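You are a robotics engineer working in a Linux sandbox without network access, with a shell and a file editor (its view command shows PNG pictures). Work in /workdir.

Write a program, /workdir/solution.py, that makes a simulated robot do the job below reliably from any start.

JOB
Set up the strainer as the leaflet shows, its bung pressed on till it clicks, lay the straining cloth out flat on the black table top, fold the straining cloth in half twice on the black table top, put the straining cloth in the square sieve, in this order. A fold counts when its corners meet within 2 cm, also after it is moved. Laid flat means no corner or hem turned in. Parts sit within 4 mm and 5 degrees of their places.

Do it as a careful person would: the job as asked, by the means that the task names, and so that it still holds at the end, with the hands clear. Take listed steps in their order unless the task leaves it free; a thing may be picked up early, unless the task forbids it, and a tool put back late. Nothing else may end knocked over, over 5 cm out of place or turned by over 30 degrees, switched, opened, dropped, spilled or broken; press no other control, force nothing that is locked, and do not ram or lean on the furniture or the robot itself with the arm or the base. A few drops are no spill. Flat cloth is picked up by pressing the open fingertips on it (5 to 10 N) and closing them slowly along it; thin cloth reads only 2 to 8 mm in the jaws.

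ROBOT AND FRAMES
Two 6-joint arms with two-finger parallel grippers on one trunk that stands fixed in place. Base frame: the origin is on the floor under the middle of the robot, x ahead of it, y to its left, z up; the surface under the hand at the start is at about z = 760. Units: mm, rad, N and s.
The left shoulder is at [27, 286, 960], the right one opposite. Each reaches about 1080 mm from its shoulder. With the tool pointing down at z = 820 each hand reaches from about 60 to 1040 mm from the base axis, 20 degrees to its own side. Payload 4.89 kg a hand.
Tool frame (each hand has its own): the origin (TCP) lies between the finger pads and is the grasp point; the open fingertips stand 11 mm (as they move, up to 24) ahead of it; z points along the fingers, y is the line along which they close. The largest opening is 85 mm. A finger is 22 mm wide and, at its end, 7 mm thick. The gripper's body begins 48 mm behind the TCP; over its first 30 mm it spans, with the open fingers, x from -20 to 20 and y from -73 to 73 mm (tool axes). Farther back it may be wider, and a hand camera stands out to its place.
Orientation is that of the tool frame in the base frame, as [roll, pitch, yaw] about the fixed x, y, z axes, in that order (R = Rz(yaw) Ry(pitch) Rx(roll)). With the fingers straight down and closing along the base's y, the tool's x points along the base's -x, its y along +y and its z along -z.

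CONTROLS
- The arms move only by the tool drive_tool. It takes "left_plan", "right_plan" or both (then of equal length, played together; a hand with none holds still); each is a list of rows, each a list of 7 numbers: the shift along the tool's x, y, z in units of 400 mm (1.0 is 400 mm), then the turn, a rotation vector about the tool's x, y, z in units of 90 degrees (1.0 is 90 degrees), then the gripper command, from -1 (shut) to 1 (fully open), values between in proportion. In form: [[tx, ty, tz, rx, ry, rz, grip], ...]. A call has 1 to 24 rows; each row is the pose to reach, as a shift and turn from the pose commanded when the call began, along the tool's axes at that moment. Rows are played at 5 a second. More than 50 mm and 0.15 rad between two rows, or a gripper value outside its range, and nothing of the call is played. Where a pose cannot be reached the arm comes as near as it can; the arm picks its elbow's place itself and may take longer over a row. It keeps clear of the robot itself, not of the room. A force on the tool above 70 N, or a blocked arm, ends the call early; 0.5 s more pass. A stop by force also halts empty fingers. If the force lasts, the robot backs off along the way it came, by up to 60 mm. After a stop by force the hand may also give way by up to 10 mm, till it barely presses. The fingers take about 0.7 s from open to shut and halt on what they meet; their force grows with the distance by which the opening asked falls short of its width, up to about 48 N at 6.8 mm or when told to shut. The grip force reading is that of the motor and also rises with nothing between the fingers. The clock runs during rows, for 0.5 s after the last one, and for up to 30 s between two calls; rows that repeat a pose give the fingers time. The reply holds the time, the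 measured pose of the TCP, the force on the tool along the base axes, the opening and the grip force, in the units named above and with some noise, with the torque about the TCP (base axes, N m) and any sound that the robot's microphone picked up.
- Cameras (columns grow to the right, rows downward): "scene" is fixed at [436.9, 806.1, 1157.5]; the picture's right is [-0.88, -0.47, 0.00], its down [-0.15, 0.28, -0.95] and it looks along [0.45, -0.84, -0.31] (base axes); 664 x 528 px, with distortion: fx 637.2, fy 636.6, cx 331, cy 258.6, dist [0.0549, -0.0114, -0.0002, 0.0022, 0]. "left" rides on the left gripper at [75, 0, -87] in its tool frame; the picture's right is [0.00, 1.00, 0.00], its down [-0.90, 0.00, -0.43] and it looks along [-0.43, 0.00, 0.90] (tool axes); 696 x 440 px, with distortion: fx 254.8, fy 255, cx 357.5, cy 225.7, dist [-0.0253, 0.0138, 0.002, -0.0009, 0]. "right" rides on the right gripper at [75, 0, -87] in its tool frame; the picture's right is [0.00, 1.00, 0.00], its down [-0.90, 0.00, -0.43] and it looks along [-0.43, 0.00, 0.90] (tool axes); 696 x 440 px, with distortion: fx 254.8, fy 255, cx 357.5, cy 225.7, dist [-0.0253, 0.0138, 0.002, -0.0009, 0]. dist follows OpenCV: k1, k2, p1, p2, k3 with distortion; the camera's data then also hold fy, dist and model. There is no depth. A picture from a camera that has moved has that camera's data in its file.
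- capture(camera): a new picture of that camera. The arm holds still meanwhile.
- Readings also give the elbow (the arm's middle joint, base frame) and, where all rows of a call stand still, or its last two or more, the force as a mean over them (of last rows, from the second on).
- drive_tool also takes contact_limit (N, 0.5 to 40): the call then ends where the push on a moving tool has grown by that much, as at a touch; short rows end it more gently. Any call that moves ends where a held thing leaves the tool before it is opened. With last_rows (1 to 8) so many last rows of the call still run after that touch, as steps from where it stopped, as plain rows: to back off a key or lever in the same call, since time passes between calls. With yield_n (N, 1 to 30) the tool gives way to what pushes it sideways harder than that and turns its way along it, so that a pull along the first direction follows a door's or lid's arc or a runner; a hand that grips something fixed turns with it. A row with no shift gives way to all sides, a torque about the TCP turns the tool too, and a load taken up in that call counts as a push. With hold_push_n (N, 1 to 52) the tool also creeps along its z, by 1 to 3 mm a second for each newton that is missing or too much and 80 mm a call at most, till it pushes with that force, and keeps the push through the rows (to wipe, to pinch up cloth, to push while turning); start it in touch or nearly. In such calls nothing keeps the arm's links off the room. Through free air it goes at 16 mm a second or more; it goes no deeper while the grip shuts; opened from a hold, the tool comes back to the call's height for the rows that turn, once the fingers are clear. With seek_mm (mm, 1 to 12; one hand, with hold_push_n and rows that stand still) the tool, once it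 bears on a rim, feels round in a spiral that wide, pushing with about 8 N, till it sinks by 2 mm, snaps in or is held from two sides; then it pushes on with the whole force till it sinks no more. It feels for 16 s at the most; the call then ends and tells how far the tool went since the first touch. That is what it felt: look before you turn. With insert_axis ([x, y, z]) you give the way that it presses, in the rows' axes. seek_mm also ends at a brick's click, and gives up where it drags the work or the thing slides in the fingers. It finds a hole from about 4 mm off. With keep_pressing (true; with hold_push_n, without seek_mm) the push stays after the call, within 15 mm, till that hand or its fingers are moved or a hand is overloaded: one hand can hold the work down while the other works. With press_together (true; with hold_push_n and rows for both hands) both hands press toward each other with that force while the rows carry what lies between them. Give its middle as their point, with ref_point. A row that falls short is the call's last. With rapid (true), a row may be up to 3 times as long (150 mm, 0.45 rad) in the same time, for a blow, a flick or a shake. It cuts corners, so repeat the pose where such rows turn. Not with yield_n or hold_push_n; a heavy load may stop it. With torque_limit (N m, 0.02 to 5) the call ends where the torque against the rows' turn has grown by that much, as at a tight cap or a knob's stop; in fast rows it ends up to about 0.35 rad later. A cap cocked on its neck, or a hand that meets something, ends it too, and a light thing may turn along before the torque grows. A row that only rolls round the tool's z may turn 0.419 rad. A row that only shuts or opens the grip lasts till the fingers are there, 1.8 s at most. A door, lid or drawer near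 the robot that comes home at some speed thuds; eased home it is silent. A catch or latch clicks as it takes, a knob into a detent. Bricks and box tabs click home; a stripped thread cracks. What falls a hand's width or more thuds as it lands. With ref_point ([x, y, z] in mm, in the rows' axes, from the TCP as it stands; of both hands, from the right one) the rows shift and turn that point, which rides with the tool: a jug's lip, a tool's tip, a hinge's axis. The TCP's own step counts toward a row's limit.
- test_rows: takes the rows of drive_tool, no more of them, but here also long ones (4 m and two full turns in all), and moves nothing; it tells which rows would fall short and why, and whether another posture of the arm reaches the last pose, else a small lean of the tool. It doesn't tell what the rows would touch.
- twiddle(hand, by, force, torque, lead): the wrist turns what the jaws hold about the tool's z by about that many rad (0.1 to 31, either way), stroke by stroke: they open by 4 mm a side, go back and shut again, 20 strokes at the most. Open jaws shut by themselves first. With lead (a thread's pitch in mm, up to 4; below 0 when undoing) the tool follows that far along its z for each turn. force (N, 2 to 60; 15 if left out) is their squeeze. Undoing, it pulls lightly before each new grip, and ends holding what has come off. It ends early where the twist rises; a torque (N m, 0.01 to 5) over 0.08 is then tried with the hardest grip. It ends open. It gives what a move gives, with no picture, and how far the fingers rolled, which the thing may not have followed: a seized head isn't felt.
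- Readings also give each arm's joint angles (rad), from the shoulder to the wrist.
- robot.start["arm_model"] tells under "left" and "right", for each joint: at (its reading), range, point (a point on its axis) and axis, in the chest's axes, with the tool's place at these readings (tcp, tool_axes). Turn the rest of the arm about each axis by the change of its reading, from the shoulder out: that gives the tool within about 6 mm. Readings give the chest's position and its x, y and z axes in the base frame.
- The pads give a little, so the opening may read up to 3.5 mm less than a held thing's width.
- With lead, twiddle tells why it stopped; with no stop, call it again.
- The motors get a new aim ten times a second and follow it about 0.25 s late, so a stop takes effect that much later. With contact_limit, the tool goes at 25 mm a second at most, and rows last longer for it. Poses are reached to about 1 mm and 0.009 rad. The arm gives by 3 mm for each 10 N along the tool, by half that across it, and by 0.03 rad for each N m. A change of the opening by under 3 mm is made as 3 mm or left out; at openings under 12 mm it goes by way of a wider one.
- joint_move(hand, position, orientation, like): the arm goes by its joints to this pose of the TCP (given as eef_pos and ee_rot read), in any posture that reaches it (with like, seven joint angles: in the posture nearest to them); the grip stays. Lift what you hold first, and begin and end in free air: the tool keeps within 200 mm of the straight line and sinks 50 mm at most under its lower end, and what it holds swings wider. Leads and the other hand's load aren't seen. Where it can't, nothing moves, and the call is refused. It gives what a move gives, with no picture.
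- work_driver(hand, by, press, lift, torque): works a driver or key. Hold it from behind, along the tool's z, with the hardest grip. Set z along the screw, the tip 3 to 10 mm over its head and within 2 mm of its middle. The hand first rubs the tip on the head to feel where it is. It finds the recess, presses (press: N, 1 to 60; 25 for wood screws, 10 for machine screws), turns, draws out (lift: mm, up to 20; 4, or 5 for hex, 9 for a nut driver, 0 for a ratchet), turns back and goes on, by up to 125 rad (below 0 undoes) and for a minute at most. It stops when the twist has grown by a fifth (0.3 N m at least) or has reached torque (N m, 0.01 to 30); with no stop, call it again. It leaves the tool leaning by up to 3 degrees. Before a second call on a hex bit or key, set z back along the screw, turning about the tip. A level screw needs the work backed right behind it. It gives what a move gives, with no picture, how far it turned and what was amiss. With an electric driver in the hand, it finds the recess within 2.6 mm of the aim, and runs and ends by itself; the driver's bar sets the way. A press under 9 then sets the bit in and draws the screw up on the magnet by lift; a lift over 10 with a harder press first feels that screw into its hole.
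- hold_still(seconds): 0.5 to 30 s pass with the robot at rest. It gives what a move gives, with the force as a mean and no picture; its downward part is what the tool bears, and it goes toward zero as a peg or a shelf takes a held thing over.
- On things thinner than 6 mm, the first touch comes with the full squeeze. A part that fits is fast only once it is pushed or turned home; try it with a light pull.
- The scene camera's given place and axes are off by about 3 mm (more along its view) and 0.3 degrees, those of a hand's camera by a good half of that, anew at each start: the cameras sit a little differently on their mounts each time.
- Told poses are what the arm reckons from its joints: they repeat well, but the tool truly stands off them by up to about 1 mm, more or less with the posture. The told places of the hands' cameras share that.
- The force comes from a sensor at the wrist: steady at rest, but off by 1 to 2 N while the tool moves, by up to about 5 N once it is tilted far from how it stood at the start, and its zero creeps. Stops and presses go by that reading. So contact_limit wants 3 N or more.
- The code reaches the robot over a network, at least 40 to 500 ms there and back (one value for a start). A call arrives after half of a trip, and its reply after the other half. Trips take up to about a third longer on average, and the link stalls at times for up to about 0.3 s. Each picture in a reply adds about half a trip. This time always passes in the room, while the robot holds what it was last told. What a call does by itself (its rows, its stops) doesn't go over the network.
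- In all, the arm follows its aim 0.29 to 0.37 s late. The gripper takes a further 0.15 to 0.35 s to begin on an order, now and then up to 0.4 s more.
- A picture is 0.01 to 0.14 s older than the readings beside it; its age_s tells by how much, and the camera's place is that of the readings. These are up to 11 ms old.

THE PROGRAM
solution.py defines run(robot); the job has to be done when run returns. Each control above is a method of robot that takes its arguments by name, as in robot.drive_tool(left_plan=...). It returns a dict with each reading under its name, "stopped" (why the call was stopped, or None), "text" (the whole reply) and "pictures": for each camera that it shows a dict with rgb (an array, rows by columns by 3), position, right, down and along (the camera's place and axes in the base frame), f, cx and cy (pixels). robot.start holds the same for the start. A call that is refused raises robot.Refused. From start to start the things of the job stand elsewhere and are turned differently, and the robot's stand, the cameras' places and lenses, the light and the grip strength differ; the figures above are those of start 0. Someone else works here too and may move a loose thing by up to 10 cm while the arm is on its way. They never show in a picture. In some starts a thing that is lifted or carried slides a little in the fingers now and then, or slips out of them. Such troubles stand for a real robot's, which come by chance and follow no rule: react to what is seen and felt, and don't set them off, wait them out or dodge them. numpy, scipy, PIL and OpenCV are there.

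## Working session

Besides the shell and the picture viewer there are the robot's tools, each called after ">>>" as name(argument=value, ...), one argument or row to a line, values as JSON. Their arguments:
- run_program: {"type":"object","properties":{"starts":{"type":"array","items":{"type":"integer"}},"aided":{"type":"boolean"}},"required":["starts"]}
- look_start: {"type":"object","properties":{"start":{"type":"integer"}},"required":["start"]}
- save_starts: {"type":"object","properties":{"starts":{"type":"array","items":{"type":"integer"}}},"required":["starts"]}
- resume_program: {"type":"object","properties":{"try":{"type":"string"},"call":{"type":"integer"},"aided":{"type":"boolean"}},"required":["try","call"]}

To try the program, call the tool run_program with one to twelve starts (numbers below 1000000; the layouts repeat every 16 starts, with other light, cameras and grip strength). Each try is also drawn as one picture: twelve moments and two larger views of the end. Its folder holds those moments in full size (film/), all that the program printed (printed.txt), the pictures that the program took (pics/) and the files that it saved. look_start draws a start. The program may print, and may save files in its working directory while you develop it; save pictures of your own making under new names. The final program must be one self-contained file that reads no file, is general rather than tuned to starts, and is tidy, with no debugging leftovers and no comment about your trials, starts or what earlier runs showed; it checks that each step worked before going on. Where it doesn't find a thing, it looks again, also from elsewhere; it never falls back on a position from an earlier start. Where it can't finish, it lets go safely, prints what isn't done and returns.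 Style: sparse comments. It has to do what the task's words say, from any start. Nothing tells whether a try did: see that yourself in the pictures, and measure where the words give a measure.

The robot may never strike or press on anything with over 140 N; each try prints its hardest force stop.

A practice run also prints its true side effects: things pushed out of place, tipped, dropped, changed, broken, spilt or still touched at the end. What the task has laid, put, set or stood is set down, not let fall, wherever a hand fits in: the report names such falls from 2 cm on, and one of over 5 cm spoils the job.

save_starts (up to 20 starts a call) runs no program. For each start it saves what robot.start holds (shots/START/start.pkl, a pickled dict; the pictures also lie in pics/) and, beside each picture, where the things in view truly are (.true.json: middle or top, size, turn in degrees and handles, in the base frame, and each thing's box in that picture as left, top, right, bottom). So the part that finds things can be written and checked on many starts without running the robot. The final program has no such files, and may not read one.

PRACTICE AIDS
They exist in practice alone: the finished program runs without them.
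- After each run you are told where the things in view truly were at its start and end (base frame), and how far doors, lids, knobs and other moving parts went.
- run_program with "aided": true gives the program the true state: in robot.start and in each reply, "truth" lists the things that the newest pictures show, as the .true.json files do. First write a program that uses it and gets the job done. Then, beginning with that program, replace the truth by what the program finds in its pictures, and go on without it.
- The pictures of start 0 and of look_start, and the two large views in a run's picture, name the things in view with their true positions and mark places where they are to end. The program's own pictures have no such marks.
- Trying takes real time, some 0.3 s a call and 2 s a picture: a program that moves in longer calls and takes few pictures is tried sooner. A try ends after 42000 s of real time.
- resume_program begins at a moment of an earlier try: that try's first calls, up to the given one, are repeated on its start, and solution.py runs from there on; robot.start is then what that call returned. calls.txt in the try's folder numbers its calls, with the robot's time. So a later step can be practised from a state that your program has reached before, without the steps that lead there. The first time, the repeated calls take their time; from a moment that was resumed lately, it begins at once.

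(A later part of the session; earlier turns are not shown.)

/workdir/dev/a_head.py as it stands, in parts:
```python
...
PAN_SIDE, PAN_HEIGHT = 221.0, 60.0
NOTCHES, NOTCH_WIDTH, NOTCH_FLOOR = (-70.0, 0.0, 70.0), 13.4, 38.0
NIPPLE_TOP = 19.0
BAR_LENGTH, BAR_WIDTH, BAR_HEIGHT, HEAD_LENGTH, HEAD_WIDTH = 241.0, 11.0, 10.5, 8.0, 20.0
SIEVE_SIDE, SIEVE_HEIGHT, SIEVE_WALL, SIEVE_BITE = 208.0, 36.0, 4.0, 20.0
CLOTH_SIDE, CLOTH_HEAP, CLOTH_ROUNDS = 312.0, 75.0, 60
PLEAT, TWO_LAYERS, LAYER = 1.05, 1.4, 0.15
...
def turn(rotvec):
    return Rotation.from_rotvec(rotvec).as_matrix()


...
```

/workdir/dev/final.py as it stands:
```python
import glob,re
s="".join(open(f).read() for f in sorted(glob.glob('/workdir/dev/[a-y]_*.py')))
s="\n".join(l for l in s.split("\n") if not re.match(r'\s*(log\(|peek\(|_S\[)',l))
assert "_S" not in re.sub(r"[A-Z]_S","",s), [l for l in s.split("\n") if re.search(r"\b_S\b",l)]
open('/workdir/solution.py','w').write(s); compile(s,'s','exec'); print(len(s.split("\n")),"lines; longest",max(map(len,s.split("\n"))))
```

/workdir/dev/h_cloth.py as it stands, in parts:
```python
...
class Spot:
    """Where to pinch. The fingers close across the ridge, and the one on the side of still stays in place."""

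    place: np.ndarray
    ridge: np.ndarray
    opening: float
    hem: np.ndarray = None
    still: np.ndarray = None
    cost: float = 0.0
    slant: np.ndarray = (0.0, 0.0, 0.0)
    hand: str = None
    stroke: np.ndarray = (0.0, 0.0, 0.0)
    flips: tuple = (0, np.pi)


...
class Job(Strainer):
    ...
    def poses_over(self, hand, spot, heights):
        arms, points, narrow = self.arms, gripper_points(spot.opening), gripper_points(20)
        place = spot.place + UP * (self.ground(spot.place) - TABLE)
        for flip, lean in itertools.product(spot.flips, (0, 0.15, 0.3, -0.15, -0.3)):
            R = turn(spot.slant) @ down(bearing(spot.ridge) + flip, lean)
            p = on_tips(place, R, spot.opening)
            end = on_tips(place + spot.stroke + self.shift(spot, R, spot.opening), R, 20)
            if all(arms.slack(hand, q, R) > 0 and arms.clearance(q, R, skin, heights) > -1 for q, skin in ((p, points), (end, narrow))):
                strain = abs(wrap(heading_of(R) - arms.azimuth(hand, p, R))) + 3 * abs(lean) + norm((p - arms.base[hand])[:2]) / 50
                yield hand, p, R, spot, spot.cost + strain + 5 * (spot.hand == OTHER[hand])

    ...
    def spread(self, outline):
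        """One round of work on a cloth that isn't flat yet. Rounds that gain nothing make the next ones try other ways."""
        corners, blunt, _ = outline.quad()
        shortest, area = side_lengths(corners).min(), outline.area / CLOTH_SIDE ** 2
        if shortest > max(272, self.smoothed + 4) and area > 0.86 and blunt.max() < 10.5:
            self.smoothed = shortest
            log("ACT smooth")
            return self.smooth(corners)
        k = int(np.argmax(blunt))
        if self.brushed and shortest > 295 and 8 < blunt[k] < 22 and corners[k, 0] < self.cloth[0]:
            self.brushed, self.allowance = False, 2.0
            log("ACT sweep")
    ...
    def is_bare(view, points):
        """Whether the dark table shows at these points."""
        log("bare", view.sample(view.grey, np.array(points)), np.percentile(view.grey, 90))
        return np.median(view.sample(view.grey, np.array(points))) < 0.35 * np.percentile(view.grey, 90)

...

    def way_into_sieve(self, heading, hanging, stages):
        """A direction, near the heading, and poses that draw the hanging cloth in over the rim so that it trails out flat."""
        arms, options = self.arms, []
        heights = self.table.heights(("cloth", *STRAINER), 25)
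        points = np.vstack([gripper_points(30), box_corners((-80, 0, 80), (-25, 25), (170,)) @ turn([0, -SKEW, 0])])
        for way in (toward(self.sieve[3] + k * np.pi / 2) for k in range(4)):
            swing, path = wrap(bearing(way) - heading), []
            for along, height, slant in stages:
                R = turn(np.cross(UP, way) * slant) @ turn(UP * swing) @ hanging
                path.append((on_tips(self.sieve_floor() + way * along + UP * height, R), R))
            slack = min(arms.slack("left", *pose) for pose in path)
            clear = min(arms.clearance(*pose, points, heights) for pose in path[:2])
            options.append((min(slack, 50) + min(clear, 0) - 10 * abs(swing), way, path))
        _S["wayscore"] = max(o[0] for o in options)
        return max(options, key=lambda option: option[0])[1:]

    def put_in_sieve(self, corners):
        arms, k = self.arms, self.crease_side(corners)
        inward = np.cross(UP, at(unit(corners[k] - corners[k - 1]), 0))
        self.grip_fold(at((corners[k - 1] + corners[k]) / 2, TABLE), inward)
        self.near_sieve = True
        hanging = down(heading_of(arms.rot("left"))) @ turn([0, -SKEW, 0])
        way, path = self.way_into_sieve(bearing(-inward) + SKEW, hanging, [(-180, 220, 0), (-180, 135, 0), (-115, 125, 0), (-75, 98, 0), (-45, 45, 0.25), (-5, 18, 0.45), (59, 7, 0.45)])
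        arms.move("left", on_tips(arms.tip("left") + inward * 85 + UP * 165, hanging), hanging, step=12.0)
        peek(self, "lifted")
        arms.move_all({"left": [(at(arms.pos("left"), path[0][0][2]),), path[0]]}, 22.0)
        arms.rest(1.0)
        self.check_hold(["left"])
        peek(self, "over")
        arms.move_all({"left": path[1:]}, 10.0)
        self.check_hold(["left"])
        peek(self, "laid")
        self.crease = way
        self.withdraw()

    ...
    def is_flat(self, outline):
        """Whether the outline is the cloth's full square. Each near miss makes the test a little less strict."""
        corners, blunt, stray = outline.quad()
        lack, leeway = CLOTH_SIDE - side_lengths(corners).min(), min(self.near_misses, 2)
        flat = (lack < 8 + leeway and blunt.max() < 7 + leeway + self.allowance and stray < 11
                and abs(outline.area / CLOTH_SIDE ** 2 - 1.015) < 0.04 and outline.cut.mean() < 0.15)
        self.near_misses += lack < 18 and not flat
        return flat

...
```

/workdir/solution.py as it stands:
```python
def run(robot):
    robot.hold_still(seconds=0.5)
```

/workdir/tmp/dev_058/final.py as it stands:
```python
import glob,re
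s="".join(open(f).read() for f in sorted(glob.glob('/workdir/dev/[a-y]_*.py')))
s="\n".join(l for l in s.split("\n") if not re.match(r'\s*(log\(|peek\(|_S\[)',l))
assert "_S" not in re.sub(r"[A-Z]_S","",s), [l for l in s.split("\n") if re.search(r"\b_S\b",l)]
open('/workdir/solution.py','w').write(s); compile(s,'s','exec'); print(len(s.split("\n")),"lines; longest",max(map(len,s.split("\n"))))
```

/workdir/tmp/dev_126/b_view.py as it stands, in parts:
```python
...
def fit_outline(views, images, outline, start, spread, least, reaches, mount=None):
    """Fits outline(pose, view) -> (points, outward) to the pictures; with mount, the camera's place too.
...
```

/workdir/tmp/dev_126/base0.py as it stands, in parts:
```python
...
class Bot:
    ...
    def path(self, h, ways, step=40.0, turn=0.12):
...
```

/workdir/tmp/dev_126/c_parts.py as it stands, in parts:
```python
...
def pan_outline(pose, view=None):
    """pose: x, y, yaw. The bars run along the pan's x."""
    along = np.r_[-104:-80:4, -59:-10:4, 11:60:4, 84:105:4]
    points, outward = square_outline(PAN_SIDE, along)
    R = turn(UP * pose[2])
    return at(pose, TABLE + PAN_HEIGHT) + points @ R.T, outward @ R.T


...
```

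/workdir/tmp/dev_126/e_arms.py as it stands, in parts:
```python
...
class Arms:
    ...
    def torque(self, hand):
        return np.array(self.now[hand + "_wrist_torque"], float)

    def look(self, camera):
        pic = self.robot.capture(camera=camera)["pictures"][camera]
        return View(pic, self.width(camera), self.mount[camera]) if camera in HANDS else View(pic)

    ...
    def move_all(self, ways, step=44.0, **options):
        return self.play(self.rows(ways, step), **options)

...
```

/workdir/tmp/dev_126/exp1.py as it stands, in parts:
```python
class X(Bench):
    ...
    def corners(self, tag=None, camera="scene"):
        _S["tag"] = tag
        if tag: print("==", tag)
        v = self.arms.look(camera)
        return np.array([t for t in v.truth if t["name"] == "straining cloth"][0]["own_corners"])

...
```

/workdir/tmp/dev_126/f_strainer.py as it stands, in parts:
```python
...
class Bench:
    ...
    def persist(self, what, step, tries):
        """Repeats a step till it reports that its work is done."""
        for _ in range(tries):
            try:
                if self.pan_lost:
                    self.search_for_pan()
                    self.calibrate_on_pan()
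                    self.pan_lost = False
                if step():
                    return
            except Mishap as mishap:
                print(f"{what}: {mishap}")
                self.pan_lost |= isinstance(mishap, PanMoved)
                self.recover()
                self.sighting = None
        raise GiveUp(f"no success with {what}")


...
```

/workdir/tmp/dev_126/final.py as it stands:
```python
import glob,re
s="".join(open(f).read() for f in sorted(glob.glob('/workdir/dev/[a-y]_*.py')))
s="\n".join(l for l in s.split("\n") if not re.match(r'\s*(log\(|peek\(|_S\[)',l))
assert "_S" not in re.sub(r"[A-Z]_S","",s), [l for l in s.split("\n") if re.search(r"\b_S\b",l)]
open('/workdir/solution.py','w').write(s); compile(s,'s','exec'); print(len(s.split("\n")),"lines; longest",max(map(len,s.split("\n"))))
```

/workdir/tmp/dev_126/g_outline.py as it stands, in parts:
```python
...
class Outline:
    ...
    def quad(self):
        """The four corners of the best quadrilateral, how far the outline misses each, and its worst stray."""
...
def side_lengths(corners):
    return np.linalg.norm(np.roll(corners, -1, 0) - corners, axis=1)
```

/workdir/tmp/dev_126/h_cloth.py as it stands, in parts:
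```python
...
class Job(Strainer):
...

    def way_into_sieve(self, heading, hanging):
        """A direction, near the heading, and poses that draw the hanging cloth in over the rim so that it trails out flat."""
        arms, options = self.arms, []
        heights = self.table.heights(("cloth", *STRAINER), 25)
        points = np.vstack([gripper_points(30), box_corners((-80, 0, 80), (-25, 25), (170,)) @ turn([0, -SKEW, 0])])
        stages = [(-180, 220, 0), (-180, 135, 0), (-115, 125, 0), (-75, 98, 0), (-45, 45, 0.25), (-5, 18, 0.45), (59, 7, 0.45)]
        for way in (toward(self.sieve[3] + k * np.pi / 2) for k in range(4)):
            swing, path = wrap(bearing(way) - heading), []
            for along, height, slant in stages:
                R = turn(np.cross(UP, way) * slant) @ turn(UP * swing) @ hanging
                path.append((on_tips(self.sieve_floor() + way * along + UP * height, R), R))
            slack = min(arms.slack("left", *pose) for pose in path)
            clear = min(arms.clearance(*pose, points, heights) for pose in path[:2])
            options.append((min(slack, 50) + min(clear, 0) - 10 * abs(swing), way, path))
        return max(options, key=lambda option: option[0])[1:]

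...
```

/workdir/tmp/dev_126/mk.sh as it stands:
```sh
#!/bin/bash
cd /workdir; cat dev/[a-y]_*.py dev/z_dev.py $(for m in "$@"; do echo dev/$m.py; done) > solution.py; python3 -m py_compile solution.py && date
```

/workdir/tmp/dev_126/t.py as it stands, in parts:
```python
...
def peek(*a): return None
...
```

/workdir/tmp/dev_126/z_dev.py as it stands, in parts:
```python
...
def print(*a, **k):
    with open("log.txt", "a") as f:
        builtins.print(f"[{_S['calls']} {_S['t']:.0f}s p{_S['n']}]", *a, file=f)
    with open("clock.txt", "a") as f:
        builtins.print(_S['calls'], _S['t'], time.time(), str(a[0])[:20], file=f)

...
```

View /workdir/tmp/a.png

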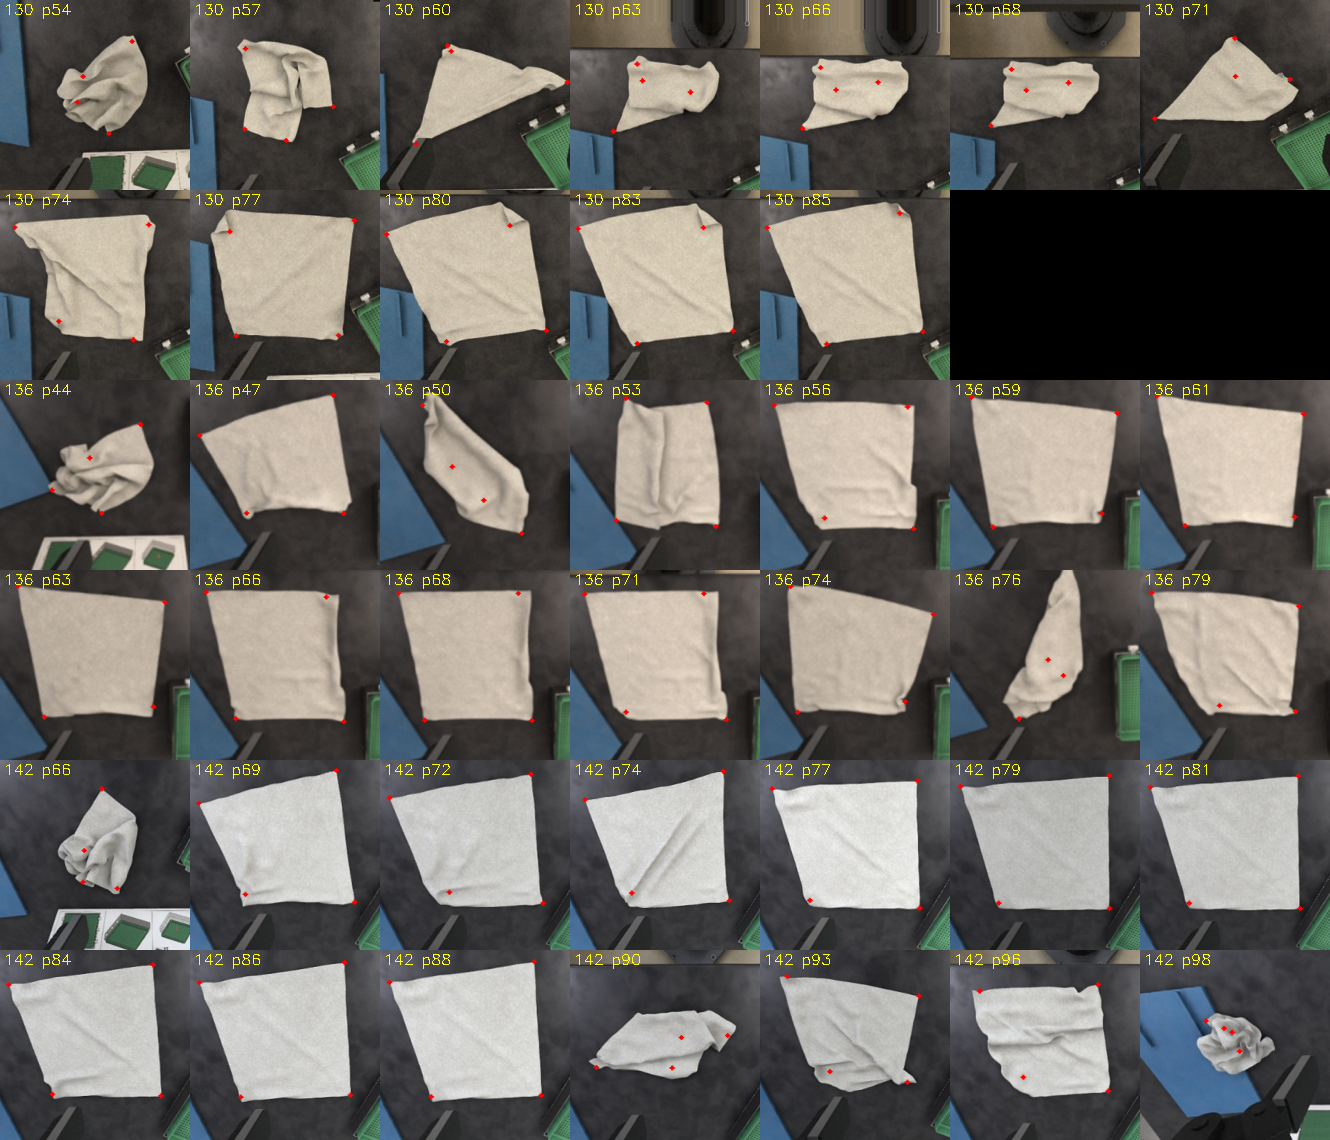

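```bash
cd /workdir; cp -r dev tmp/dev_127; python3 - <<'E'
p='dev/h_cloth.py'; s=open(p).read()
s=s.replace('''    def way_into_sieve(self, heading, hanging, stages):
        """A direction, near the heading, and poses that draw the hanging cloth in over the rim so that it trails out flat."""
        arms, options = self.arms, []
''','''    def way_into_sieve(self, heading, hanging):
        """A direction, near the heading, and poses that draw the hanging cloth in over the rim so that it trails out flat.

        The hand is still high when the hem leaves the rim, or the hem would flip forward."""
        arms, options = self.arms, []
        stages = (-180, 215, 0), (-180, 135, 0), (-115, 125, 0), (-70, 98, 0), (-25, 58, 0.25), (40, 36, 0.45), (61, 7, 0.45)
''')
s=s.replace('''hanging, [(-180, 220, 0), (-180, 135, 0), (-115, 125, 0), (-75, 98, 0), (-45, 45, 0.25), (-5, 18, 0.45), (59, 7, 0.45)])''','hanging)')
s=s.replace('''        peek(self, "over")
        arms.move_all({"left": path[1:]}, 10.0)
''','''        peek(self, "over")
        arms.move_all({"left": path[1:3]}, 10.0)
        arms.move_all({"left": path[3:]}, 10.5)
''')
s=s.replace('''    slant: np.ndarray = (0.0, 0.0, 0.0)\n''','').replace("turn(spot.slant) @ ","")
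s=s.replace('''        _S["wayscore"] = max(o[0] for o in options)\n''','')
open(p,'w').write(s)
E
grep -n "slant=" dev/[a-y]_*.py; grep -n "Spot(" dev/h_cloth.py | cut -c1-170; python3 dev/final.py; python3 - <<'E'
import ast,re,collections
s=open('/workdir/solution.py').read(); t=ast.parse(s)
words=collections.Counter(re.findall(r"[A-Za-z_]\w*",s))
for n in ast.walk(t):
    if isinstance(n,(ast.FunctionDef,ast.ClassDef)) and words[n.name]<2: print("unused def",n.name)
    if isinstance(n,ast.FunctionDef):
        st={x.id for x in ast.walk(n) if isinstance(x,ast.Name) and isinstance(x.ctx,ast.Store)}|{a.arg for a in n.args.args}
        ld={x.id for x in ast.walk(n) if isinstance(x,ast.Name) and isinstance(x.ctx,ast.Load)}
        u=st-ld-{'_','self','cls'}
        if u: print(n.name,u)
for n in t.body:
    if isinstance(n,ast.Assign):
        for x in ast.walk(n):
            if isinstance(x,ast.Name) and isinstance(x.ctx,ast.Store) and words[x.id]<2: print("unused const",x.id)
    if isinstance(n,(ast.Import,ast.ImportFrom)):
        for a in n.names:
            if words[a.asname or a.name]<2: print("unused import",a.name)
sa={x.attr for x in ast.walk(t) if isinstance(x,ast.Attribute) and isinstance(x.ctx,ast.Store)}
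la={x.attr for x in ast.walk(t) if isinstance(x,ast.Attribute) and isinstance(x.ctx,ast.Load)}
print("attrs",sa-la)
print([ (i+1,len(l)) for i,l in enumerate(s.split("\n")) if len(l)>140])
E
grep -n "#" solution.py | grep -v -- "-----" | cut -c1-160; grep -n -i -E "\b(trial|earlier|debug|truth|open\()" solution.py | head
```

```text
357:            return [Spot(tip + hem * 30 + side * 1, side, 36, hem, hem, hand=hand)]
358:        return [Spot(tip + hem * (25 + deep) + side * (14 + deep), side, 36 + deep, hem, hem, hand=hand),
359:                Spot(tip + hem * (20 + deep) + side * (25 + deep), hem, 38 + deep, hem, cost=4, hand=hand)]
368:        return [[Spot(first, line, 38, line)], [Spot(second, -line, 38, -line)]]
397:            poses = self.reach_for([[Spot(at(q, TABLE) + e * depth, d, 0.0, cost=depth / 8, stroke=-e * pull) for depth in (32, 55, 80)]
409:        start = Spot(at(corner, TABLE) - d * (2 * depth + 26), np.cross(UP, d), 0.0, stroke=d * (depth + 31))
410:        pins = [Spot(at(opposite, TABLE) + d * x, ridge, 0.0) for x in (60, 120) for ridge in (d, start.ridge)]
473:        single = [[Spot(at(c.tip, TABLE) + c.inward * 30, c.inward, 40, cost=-5 * c.quality) for c in found]]
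491:            plans.append([[Spot(middles[k - 2] - d * GRIP_IN, -d, 38, -d)], [Spot(middles[k] + d * GRIP_IN, d, 38, d, flips=(np.pi,))]])
795:        self.pinch(self.reach_for([[Spot(spot, toward(self.sieve[3]), 56)]], orders=[["left"]], within=STRAINER))
2666 lines; longest 144
pan_outline {'view'}
unused def torque
take_sieve {'now'}
cloth_step {'stray'}
still_there {'now'}
unused const NOTCH_WIDTH
unused const HEAD_LENGTH
attrs set()
[(1939, 144), (2442, 142)]
125:        # The cap keeps overexposed places neutral.
270:    # The last unknown is the number of pixels by which blur widens the outline.
1546:        # Let go aslant, a bar that may be on its side comes to lie flat.
1969:            # Rows that don't move would each wait for the fingers.
2294:        # Drawn toward the side on which its held hem lies, the cloth keeps the same face up.
2305:            # The right hand's camera faces the middle, which leaves its wrist room for turning the cloth over.
```

```bash
cd /workdir; grep -n "def pan_outline" -A14 solution.py; grep -n "pan_outline(" solution.py; grep -n "def take_sieve" -A40 solution.py; sed -n '1939p;2442p' solution.py; grep -n "still_there\|torque" solution.py; sed -n '/def play(/,/def rows(/p' solution.py; sed -n '/    def recover(self):/,/def persist/p' dev/f_strainer.py
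```

```text
309:def pan_outline(pose, view=None):
310-    """pose: x, y, yaw. The bars run along the pan's x."""
311-    along = np.r_[-104:-80:4, -59:-10:4, 11:60:4, 84:105:4]
312-    points, outward = square_outline(PAN_SIDE, along)
313-    R = turn(UP * pose[2])
314-    return at(pose, TABLE + PAN_HEIGHT) + points @ R.T, outward @ R.T
315-
316-
317-def sieve_frame(pose):
318-    return turn([pose[4], pose[5], 0]) @ turn(UP * pose[3])
319-
320-
321-def sieve_outline(pose, view=None):
322-    """pose: the middle of the rim, yaw, two tilts."""
323-    points, outward = square_outline(SIEVE_SIDE, np.arange(-88, 89, 5.5))
309:def pan_outline(pose, view=None):
1577:        points, outward = pan_outline(self.pan)
1579:        pose, _, share = fit_outline([view], [whiteness(view)], lambda pose, _: [part[shown] for part in pan_outline(pose)],
1592:    def take_sieve(self, hand, pose):
1593-        """Grips the wall from which the sieve can be brought to its next place."""
1594-        options = []
1595-        self.relay = self.free_spot(np.full(2, SIEVE_SIDE + 10), np.radians([0, 15, -15, 30, -30, 45]), ("sieve",))
1596-        for p, R, frame in self.sieve_grips(pose):
1597-            held = R.T @ (pose[:3] - p), R.T @ frame
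1598-            ahead = self.sieve_target(hand, *held)
1599-            if ahead is not None:
1600-                swing = abs(wrap(heading_of(R) - heading_of(ahead[1])))
1601-                options.append((p, R, ahead[2] - 0.15 * swing + (p[2] - pose[2]) / 20, held))
1602-        grip = self.best_pose(hand, options, 30, ("sieve", "board", "pan", "walls"))
1603-        if grip is None:
1604-            return None
1605-        p, R, (centre, frame) = grip
1606-
1607-        def still_there(view):
1608-            now, _, share = fit_outline([view], [greenness(view)], sieve_outline, pose, [3, 3, 3, 0.02, 0.02, 0.02], 2, (9, 4, 2.5))
1609-            return share > 0.7
1610-
1611-        self.grasp(hand, p, R, 30, 0, (0.4, 8), still_there)
1612-        centre = centre + R.T @ (p - self.arms.pos(hand)) * [1, 0, 1]
1613-        edge = np.linspace(-105, 105, 8)
1614-        self.arms.load[hand] = centre + box_corners(edge, edge, (-SIEVE_HEIGHT - 6, 0)) @ frame.T
1615-        del self.table.things["sieve"]
1616-        self.arms.move(hand, self.arms.pos(hand) + UP * 35, step=12.0)
1617-        return centre, frame
1618-
1619-    def sieve_target(self, hand, centre, frame):
1620-        """The best tool pose, and its merit, for setting the sieve down: in the pan, or where the left hand gets at it."""
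1621-        arms = self.arms
1622-        if hand == "left":
1623-            place, yaw = self.pan_point(z=NOTCH_FLOOR + BAR_HEIGHT + SIEVE_HEIGHT), self.pan[2]
1624-        else:
1625-            place, yaw = at(self.relay[0], TABLE + SIEVE_HEIGHT), self.relay[1]
1626-        heights, points = self.table.heights(("pan", "walls", "sieve", "cloth"), 12), gripper_points(30)
1627-        options = []
1628-        for k in range(4):
1629-            R = turn(UP * (yaw + k * np.pi / 2)) @ frame.T
1630-            p = place - R @ centre
1631-            slack = min(arms.slack(hand, p, R), arms.slack(hand, p + UP * 110, R))
1632-            if slack > 0 and arms.clearance(p, R, points, heights) > 0:
            costs = [sum(cost for *_, cost in option) + over / 10 + self.rng.normal() * self.setbacks for option, over in zip(options, crossed)]
        if self.two_layers > TWO_LAYERS and self.is_bare(arms.look("left"), [end - along * x + inward * y for x in (14, 20) for y in (0, 5)]):
754:    def torque(self, hand):
755:        return np.array(self.now[hand + "_wrist_torque"], float)
1078:    def grasp(self, hand, p, R, opening, shut, widths, still_there=None):
1082:        if still_there and not still_there(arms.look(hand)):
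1607:        def still_there(view):
1611:        self.grasp(hand, p, R, 30, 0, (0.4, 8), still_there)
    def play(self, paths, **options):
        """Runs lists of (position, rotation, opening). True if a touch ended them."""
        count = max(len(path) for path in paths.values())
        for first in range(0, count, 24):
            part = {hand: [path[min(k, len(path) - 1)] for k in range(first, min(first + 24, count))]
                    for hand, path in paths.items()}
            plans = self.plans(part)
            self.trail = self.trail[-11:] + [{hand: [(self.pos(hand), self.rot(hand))] for hand in HANDS}]
            self.asked.update({hand: rows[-1][2] for hand, rows in part.items()})
            try:
                self.now = self.robot.drive_tool(**plans, **options)
            except self.robot.Refused as refusal:
                self.rest()
                raise Mishap(f"a move was refused: {refusal}")
            self.sounds += " ".join(line for line in self.now["text"].splitlines() if line.startswith("heard"))
            why = self.now["stopped"]
            if why and ("as much as was asked" in why or "seek_mm" in options):
                return True
            if why:
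                raise (Slipped if "left the tool" in why else Mishap)(why)
            for hand, path in paths.items():
                goal = path[min(first + 24, len(path)) - 1][0]
                short = any(key.startswith(hand + " hand out of reach") for key in self.now)
                if short and norm(self.pos(hand) - goal) > (10 if first + 24 >= count else 25):
                    raise Mishap(f"the {hand} hand can't get there")
        return False

    def rows(self, ways, step, angle=0.13):
    def recover(self):
        """After a mishap: sets down whatever a hand still holds, and lifts both hands clear."""
        arms = self.arms
        arms.rest()
        for hand in HANDS:
            try:
                if len(arms.load[hand]):
                    self.lead = arms.pos(hand) + arms.rot(hand) @ arms.load[hand].mean(0)
                if len(arms.load[hand]) and arms.width(hand) > 0.6 and arms.asked[hand] < arms.width(hand):
                    p, R = arms.pos(hand), arms.rot(hand)
                    load = arms.load[hand] @ R.T
                    middle, size, angle = cv2.minAreaRect(load[:, :2].astype(np.float32))
                    spot, _ = self.free_spot(np.array(size) + 60, [np.radians(angle)], near=p, hands=(hand,))
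                    self.set_down(hand, at(spot - middle, TABLE - load[:, 2].min()), R, arms.width(hand) + 16)
                    self.lead = spot
            except Mishap as mishap:
                print("while setting down:", mishap)
            arms.load[hand] = np.zeros((0, 3))
            try:
                if arms.asked[hand] < 14:
                    arms.jaws(hand, arms.width(hand) + 14)
                arms.move(hand, at(arms.pos(hand), max(arms.pos(hand)[2], TABLE + 150)), step=25.0)
            except Mishap as mishap:
                print("while lifting clear:", mishap)
                with suppress(Mishap):
                    arms.move(hand, arms.pos(hand) + UP * 40, down(heading_of(arms.rot(hand))), step=10.0)
        arms.part()

    def persist(self, what, step, tries):
```

```bash
cd /workdir; python3 - <<'E'
def sub(p,a,b):
    s=open(p).read(); assert a in s,(p,a); open(p,'w').write(s.replace(a,b))
import glob
def anywhere(a,b):
    n=0
    for p in glob.glob('dev/[a-y]_*.py'):
        s=open(p).read()
        if a in s: open(p,'w').write(s.replace(a,b)); n+=1
    assert n,a
anywhere("def pan_outline(pose, view=None):","def pan_outline(pose):")
anywhere('''    def torque(self, hand):
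        return np.array(self.now[hand + "_wrist_torque"], float)

''','')
anywhere("            now, _, share = fit_outline([view], [greenness","            *_, share = fit_outline([view], [greenness")
anywhere("NOTCHES, NOTCH_WIDTH, NOTCH_FLOOR = (-70.0, 0.0, 70.0), 13.4, 38.0","NOTCHES, NOTCH_FLOOR = (-70.0, 0.0, 70.0), 38.0")
anywhere("HEAD_LENGTH, HEAD_WIDTH = 241.0, 11.0, 10.5, 8.0, 20.0","HEAD_WIDTH = 241.0, 11.0, 10.5, 20.0")
anywhere('''            costs = [sum(cost for *_, cost in option) + over / 10 + self.rng.normal() * self.setbacks for option, over in zip(options, crossed)]
''','''            costs = [sum(cost for *_, cost in option) + over / 10 + self.rng.normal() * self.setbacks
                     for option, over in zip(options, crossed)]
''')
anywhere('''        if self.two_layers > TWO_LAYERS and self.is_bare(arms.look("left"), [end - along * x + inward * y for x in (14, 20) for y in (0, 5)]):
''','''        below = [end - along * x + inward * y for x in (14, 20) for y in (0, 5)]
        if self.two_layers > TWO_LAYERS and self.is_bare(arms.look("left"), below):
''')
anywhere('''        corners, blunt, stray = outline.quad()
        log("quad", corners.round().tolist(), side_lengths(corners).round(), blunt.round(), round(stray, 1),''','''        corners, blunt, _ = outline.quad()
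        log("quad", corners.round().tolist(), side_lengths(corners).round(), blunt.round(), round(_, 1),''')
anywhere("hem * 30 + side * 1,","hem * 30 + side,")
anywhere('''        """Repeats a step till it reports that its work is done."""''','''        """Repeats a step till it reports that its work is done. A picture in which no shape can be fitted is a mishap, too."""''')
anywhere('''            except Mishap as mishap:
                print(f"{what}: {mishap}")''','''            except (Mishap, ValueError, IndexError, cv2.error) as mishap:
                print(f"{what}: {mishap}")''')
E
grep -n "pan_outline" dev/[a-y]_*.py; grep -n "outline(" dev/b_view.py dev/c_parts.py | head
```

```text
dev/c_parts.py:11:def pan_outline(pose):
dev/f_strainer.py:67:            pose, mount, share = fit_outline(views, [v.grey for v in views], pan_outline, self.pan, [20, 20, 0.2], 2,
dev/f_strainer.py:86:            pose, _, share = fit_outline([view], [view.grey], pan_outline, self.pan, [3, 3, 0.03], 2, reaches)
dev/f_strainer.py:619:        points, outward = pan_outline(self.pan)
dev/f_strainer.py:621:        pose, _, share = fit_outline([view], [whiteness(view)], lambda pose, _: [part[shown] for part in pan_outline(pose)],
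dev/b_view.py:162:def fit_outline(views, images, outline, start, spread, least, reaches, mount=None):
dev/b_view.py:163:    """Fits outline(pose, view) -> (points, outward) to the pictures; with mount, the camera's place too.
dev/b_view.py:177:            out.append(((view.project(outline(x[:n], view)[0][use]) - px[use]) * normal[use]).sum(1))
dev/b_view.py:187:            px, normal, strength = find_edges(view, image, *outline(x[:n], view), reach)
dev/c_parts.py:4:def square_outline(side, along):
dev/c_parts.py:11:def pan_outline(pose):
dev/c_parts.py:14:    points, outward = square_outline(PAN_SIDE, along)
dev/c_parts.py:23:def sieve_outline(pose, view=None):
dev/c_parts.py:25:    points, outward = square_outline(SIEVE_SIDE, np.arange(-88, 89, 5.5))
dev/c_parts.py:85:def bar_outline(pose, view):
```

```bash
cd /workdir; sed -i 's/^def pan_outline(pose):/def pan_outline(pose, view=None):/' dev/c_parts.py; sed -i 's/CLOTH_ROUNDS = 312.0, 75.0, 60/CLOTH_ROUNDS = 312.0, 75.0, 40/' dev/a_head.py; dev/mk.sh m8; timeout 400 dev/py < tmp/k3.py 2>&1 | grep -v -E "^(plan|pinched|span|lay|slants|STATE|bare)" | tail -25 | cut -c1-200; python3 dev/final.py; python3 - <<'E'
import ast,builtins,symtable
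s=open('/workdir/solution.py').read()
ns={}; exec(compile(s,'s','exec'),ns)
def walk(t):
    for x in t.get_symbols():
        if x.is_global() and x.is_referenced() and x.get_name() not in ns and not hasattr(builtins,x.get_name()): print("undefined",x.get_name(),t.get_name())
    for c in t.get_children(): walk(c)
walk(symtable.symtable(s,'s','exec')); print('checked')
E
```

```text
0 0 [501. 139.] 1.59 [('release_crease', {'slack': -20}), ('put_in_sieve', {'clear': -31})]
1 0 [535. 195.] 0.68 [('release_crease', {'slack': -9}), ('put_in_sieve', {'clear': -31})]
2 0 [397.  87.] 0.53 [('grip_fold', {'slack': -9}), ('put_in_sieve', {'clear': -31})]
3 0 [501. 139.] 1.39 [('release_crease', {'slack': -20}), ('put_in_sieve', {'clear': -31})]
4 0 [487. 150.] -0.12 [('release_crease', {'slack': -7}), ('put_in_sieve', {'clear': -31})]
5 0 [501. 139.] 0.82 [('release_crease', {'slack': -20}), ('put_in_sieve', {'clear': -31})]
6 0 [495. 209.] -0.08 [('fold_once', {'slack': -3}), ('release_crease', {'slack': -16}), ('put_in_sieve', {'clear': -31, 'slack': -8})]
7 0 [391. 108.] 0.17 [('fold_once', {'slack': -6}), ('release_crease', {'slack': -12}), ('put_in_sieve', {'clear': -31})]
8 0 [402. 149.] 0.06 [('fold_once', {'slack': -6}), ('release_crease', {'slack': -7}), ('put_in_sieve', {'clear': -31})]
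9 0 [477. 121.] -0.08 [('fold_once', {'slack': 0}), ('release_crease', {'slack': -21}), ('put_in_sieve', {'clear': -31})]
10 0 [486.  76.] 1.67 [('grip_corner', {'slack': -8}), ('put_in_sieve', {'clear': -31})]
11 0 [463. 120.] 0.32 [('put_in_sieve', {'clear': -31})]
12 0 [517. 180.] 0.21 [('release_crease', {'slack': -11}), ('put_in_sieve', {'clear': -31})]
13 0 [477. 121.] -0.3 [('fold_once', {'slack': 0}), ('release_crease', {'slack': -21}), ('put_in_sieve', {'clear': -31, 'slack': -6})]
14 0 [495. 106.] 1.14 [('put_in_sieve', {'clear': -31})]
15 0 [438. 228.] -0.1 [('fold_once', {'slack': -4}), ('release_crease', {'slack': -8}), ('put_in_sieve', {'clear': -31})]
2665 lines; longest 140
checked
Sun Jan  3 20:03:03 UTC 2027
```

```bash
cd /workdir; cp solution.py tmp/solution_129.py
```

```text
(no output)
```

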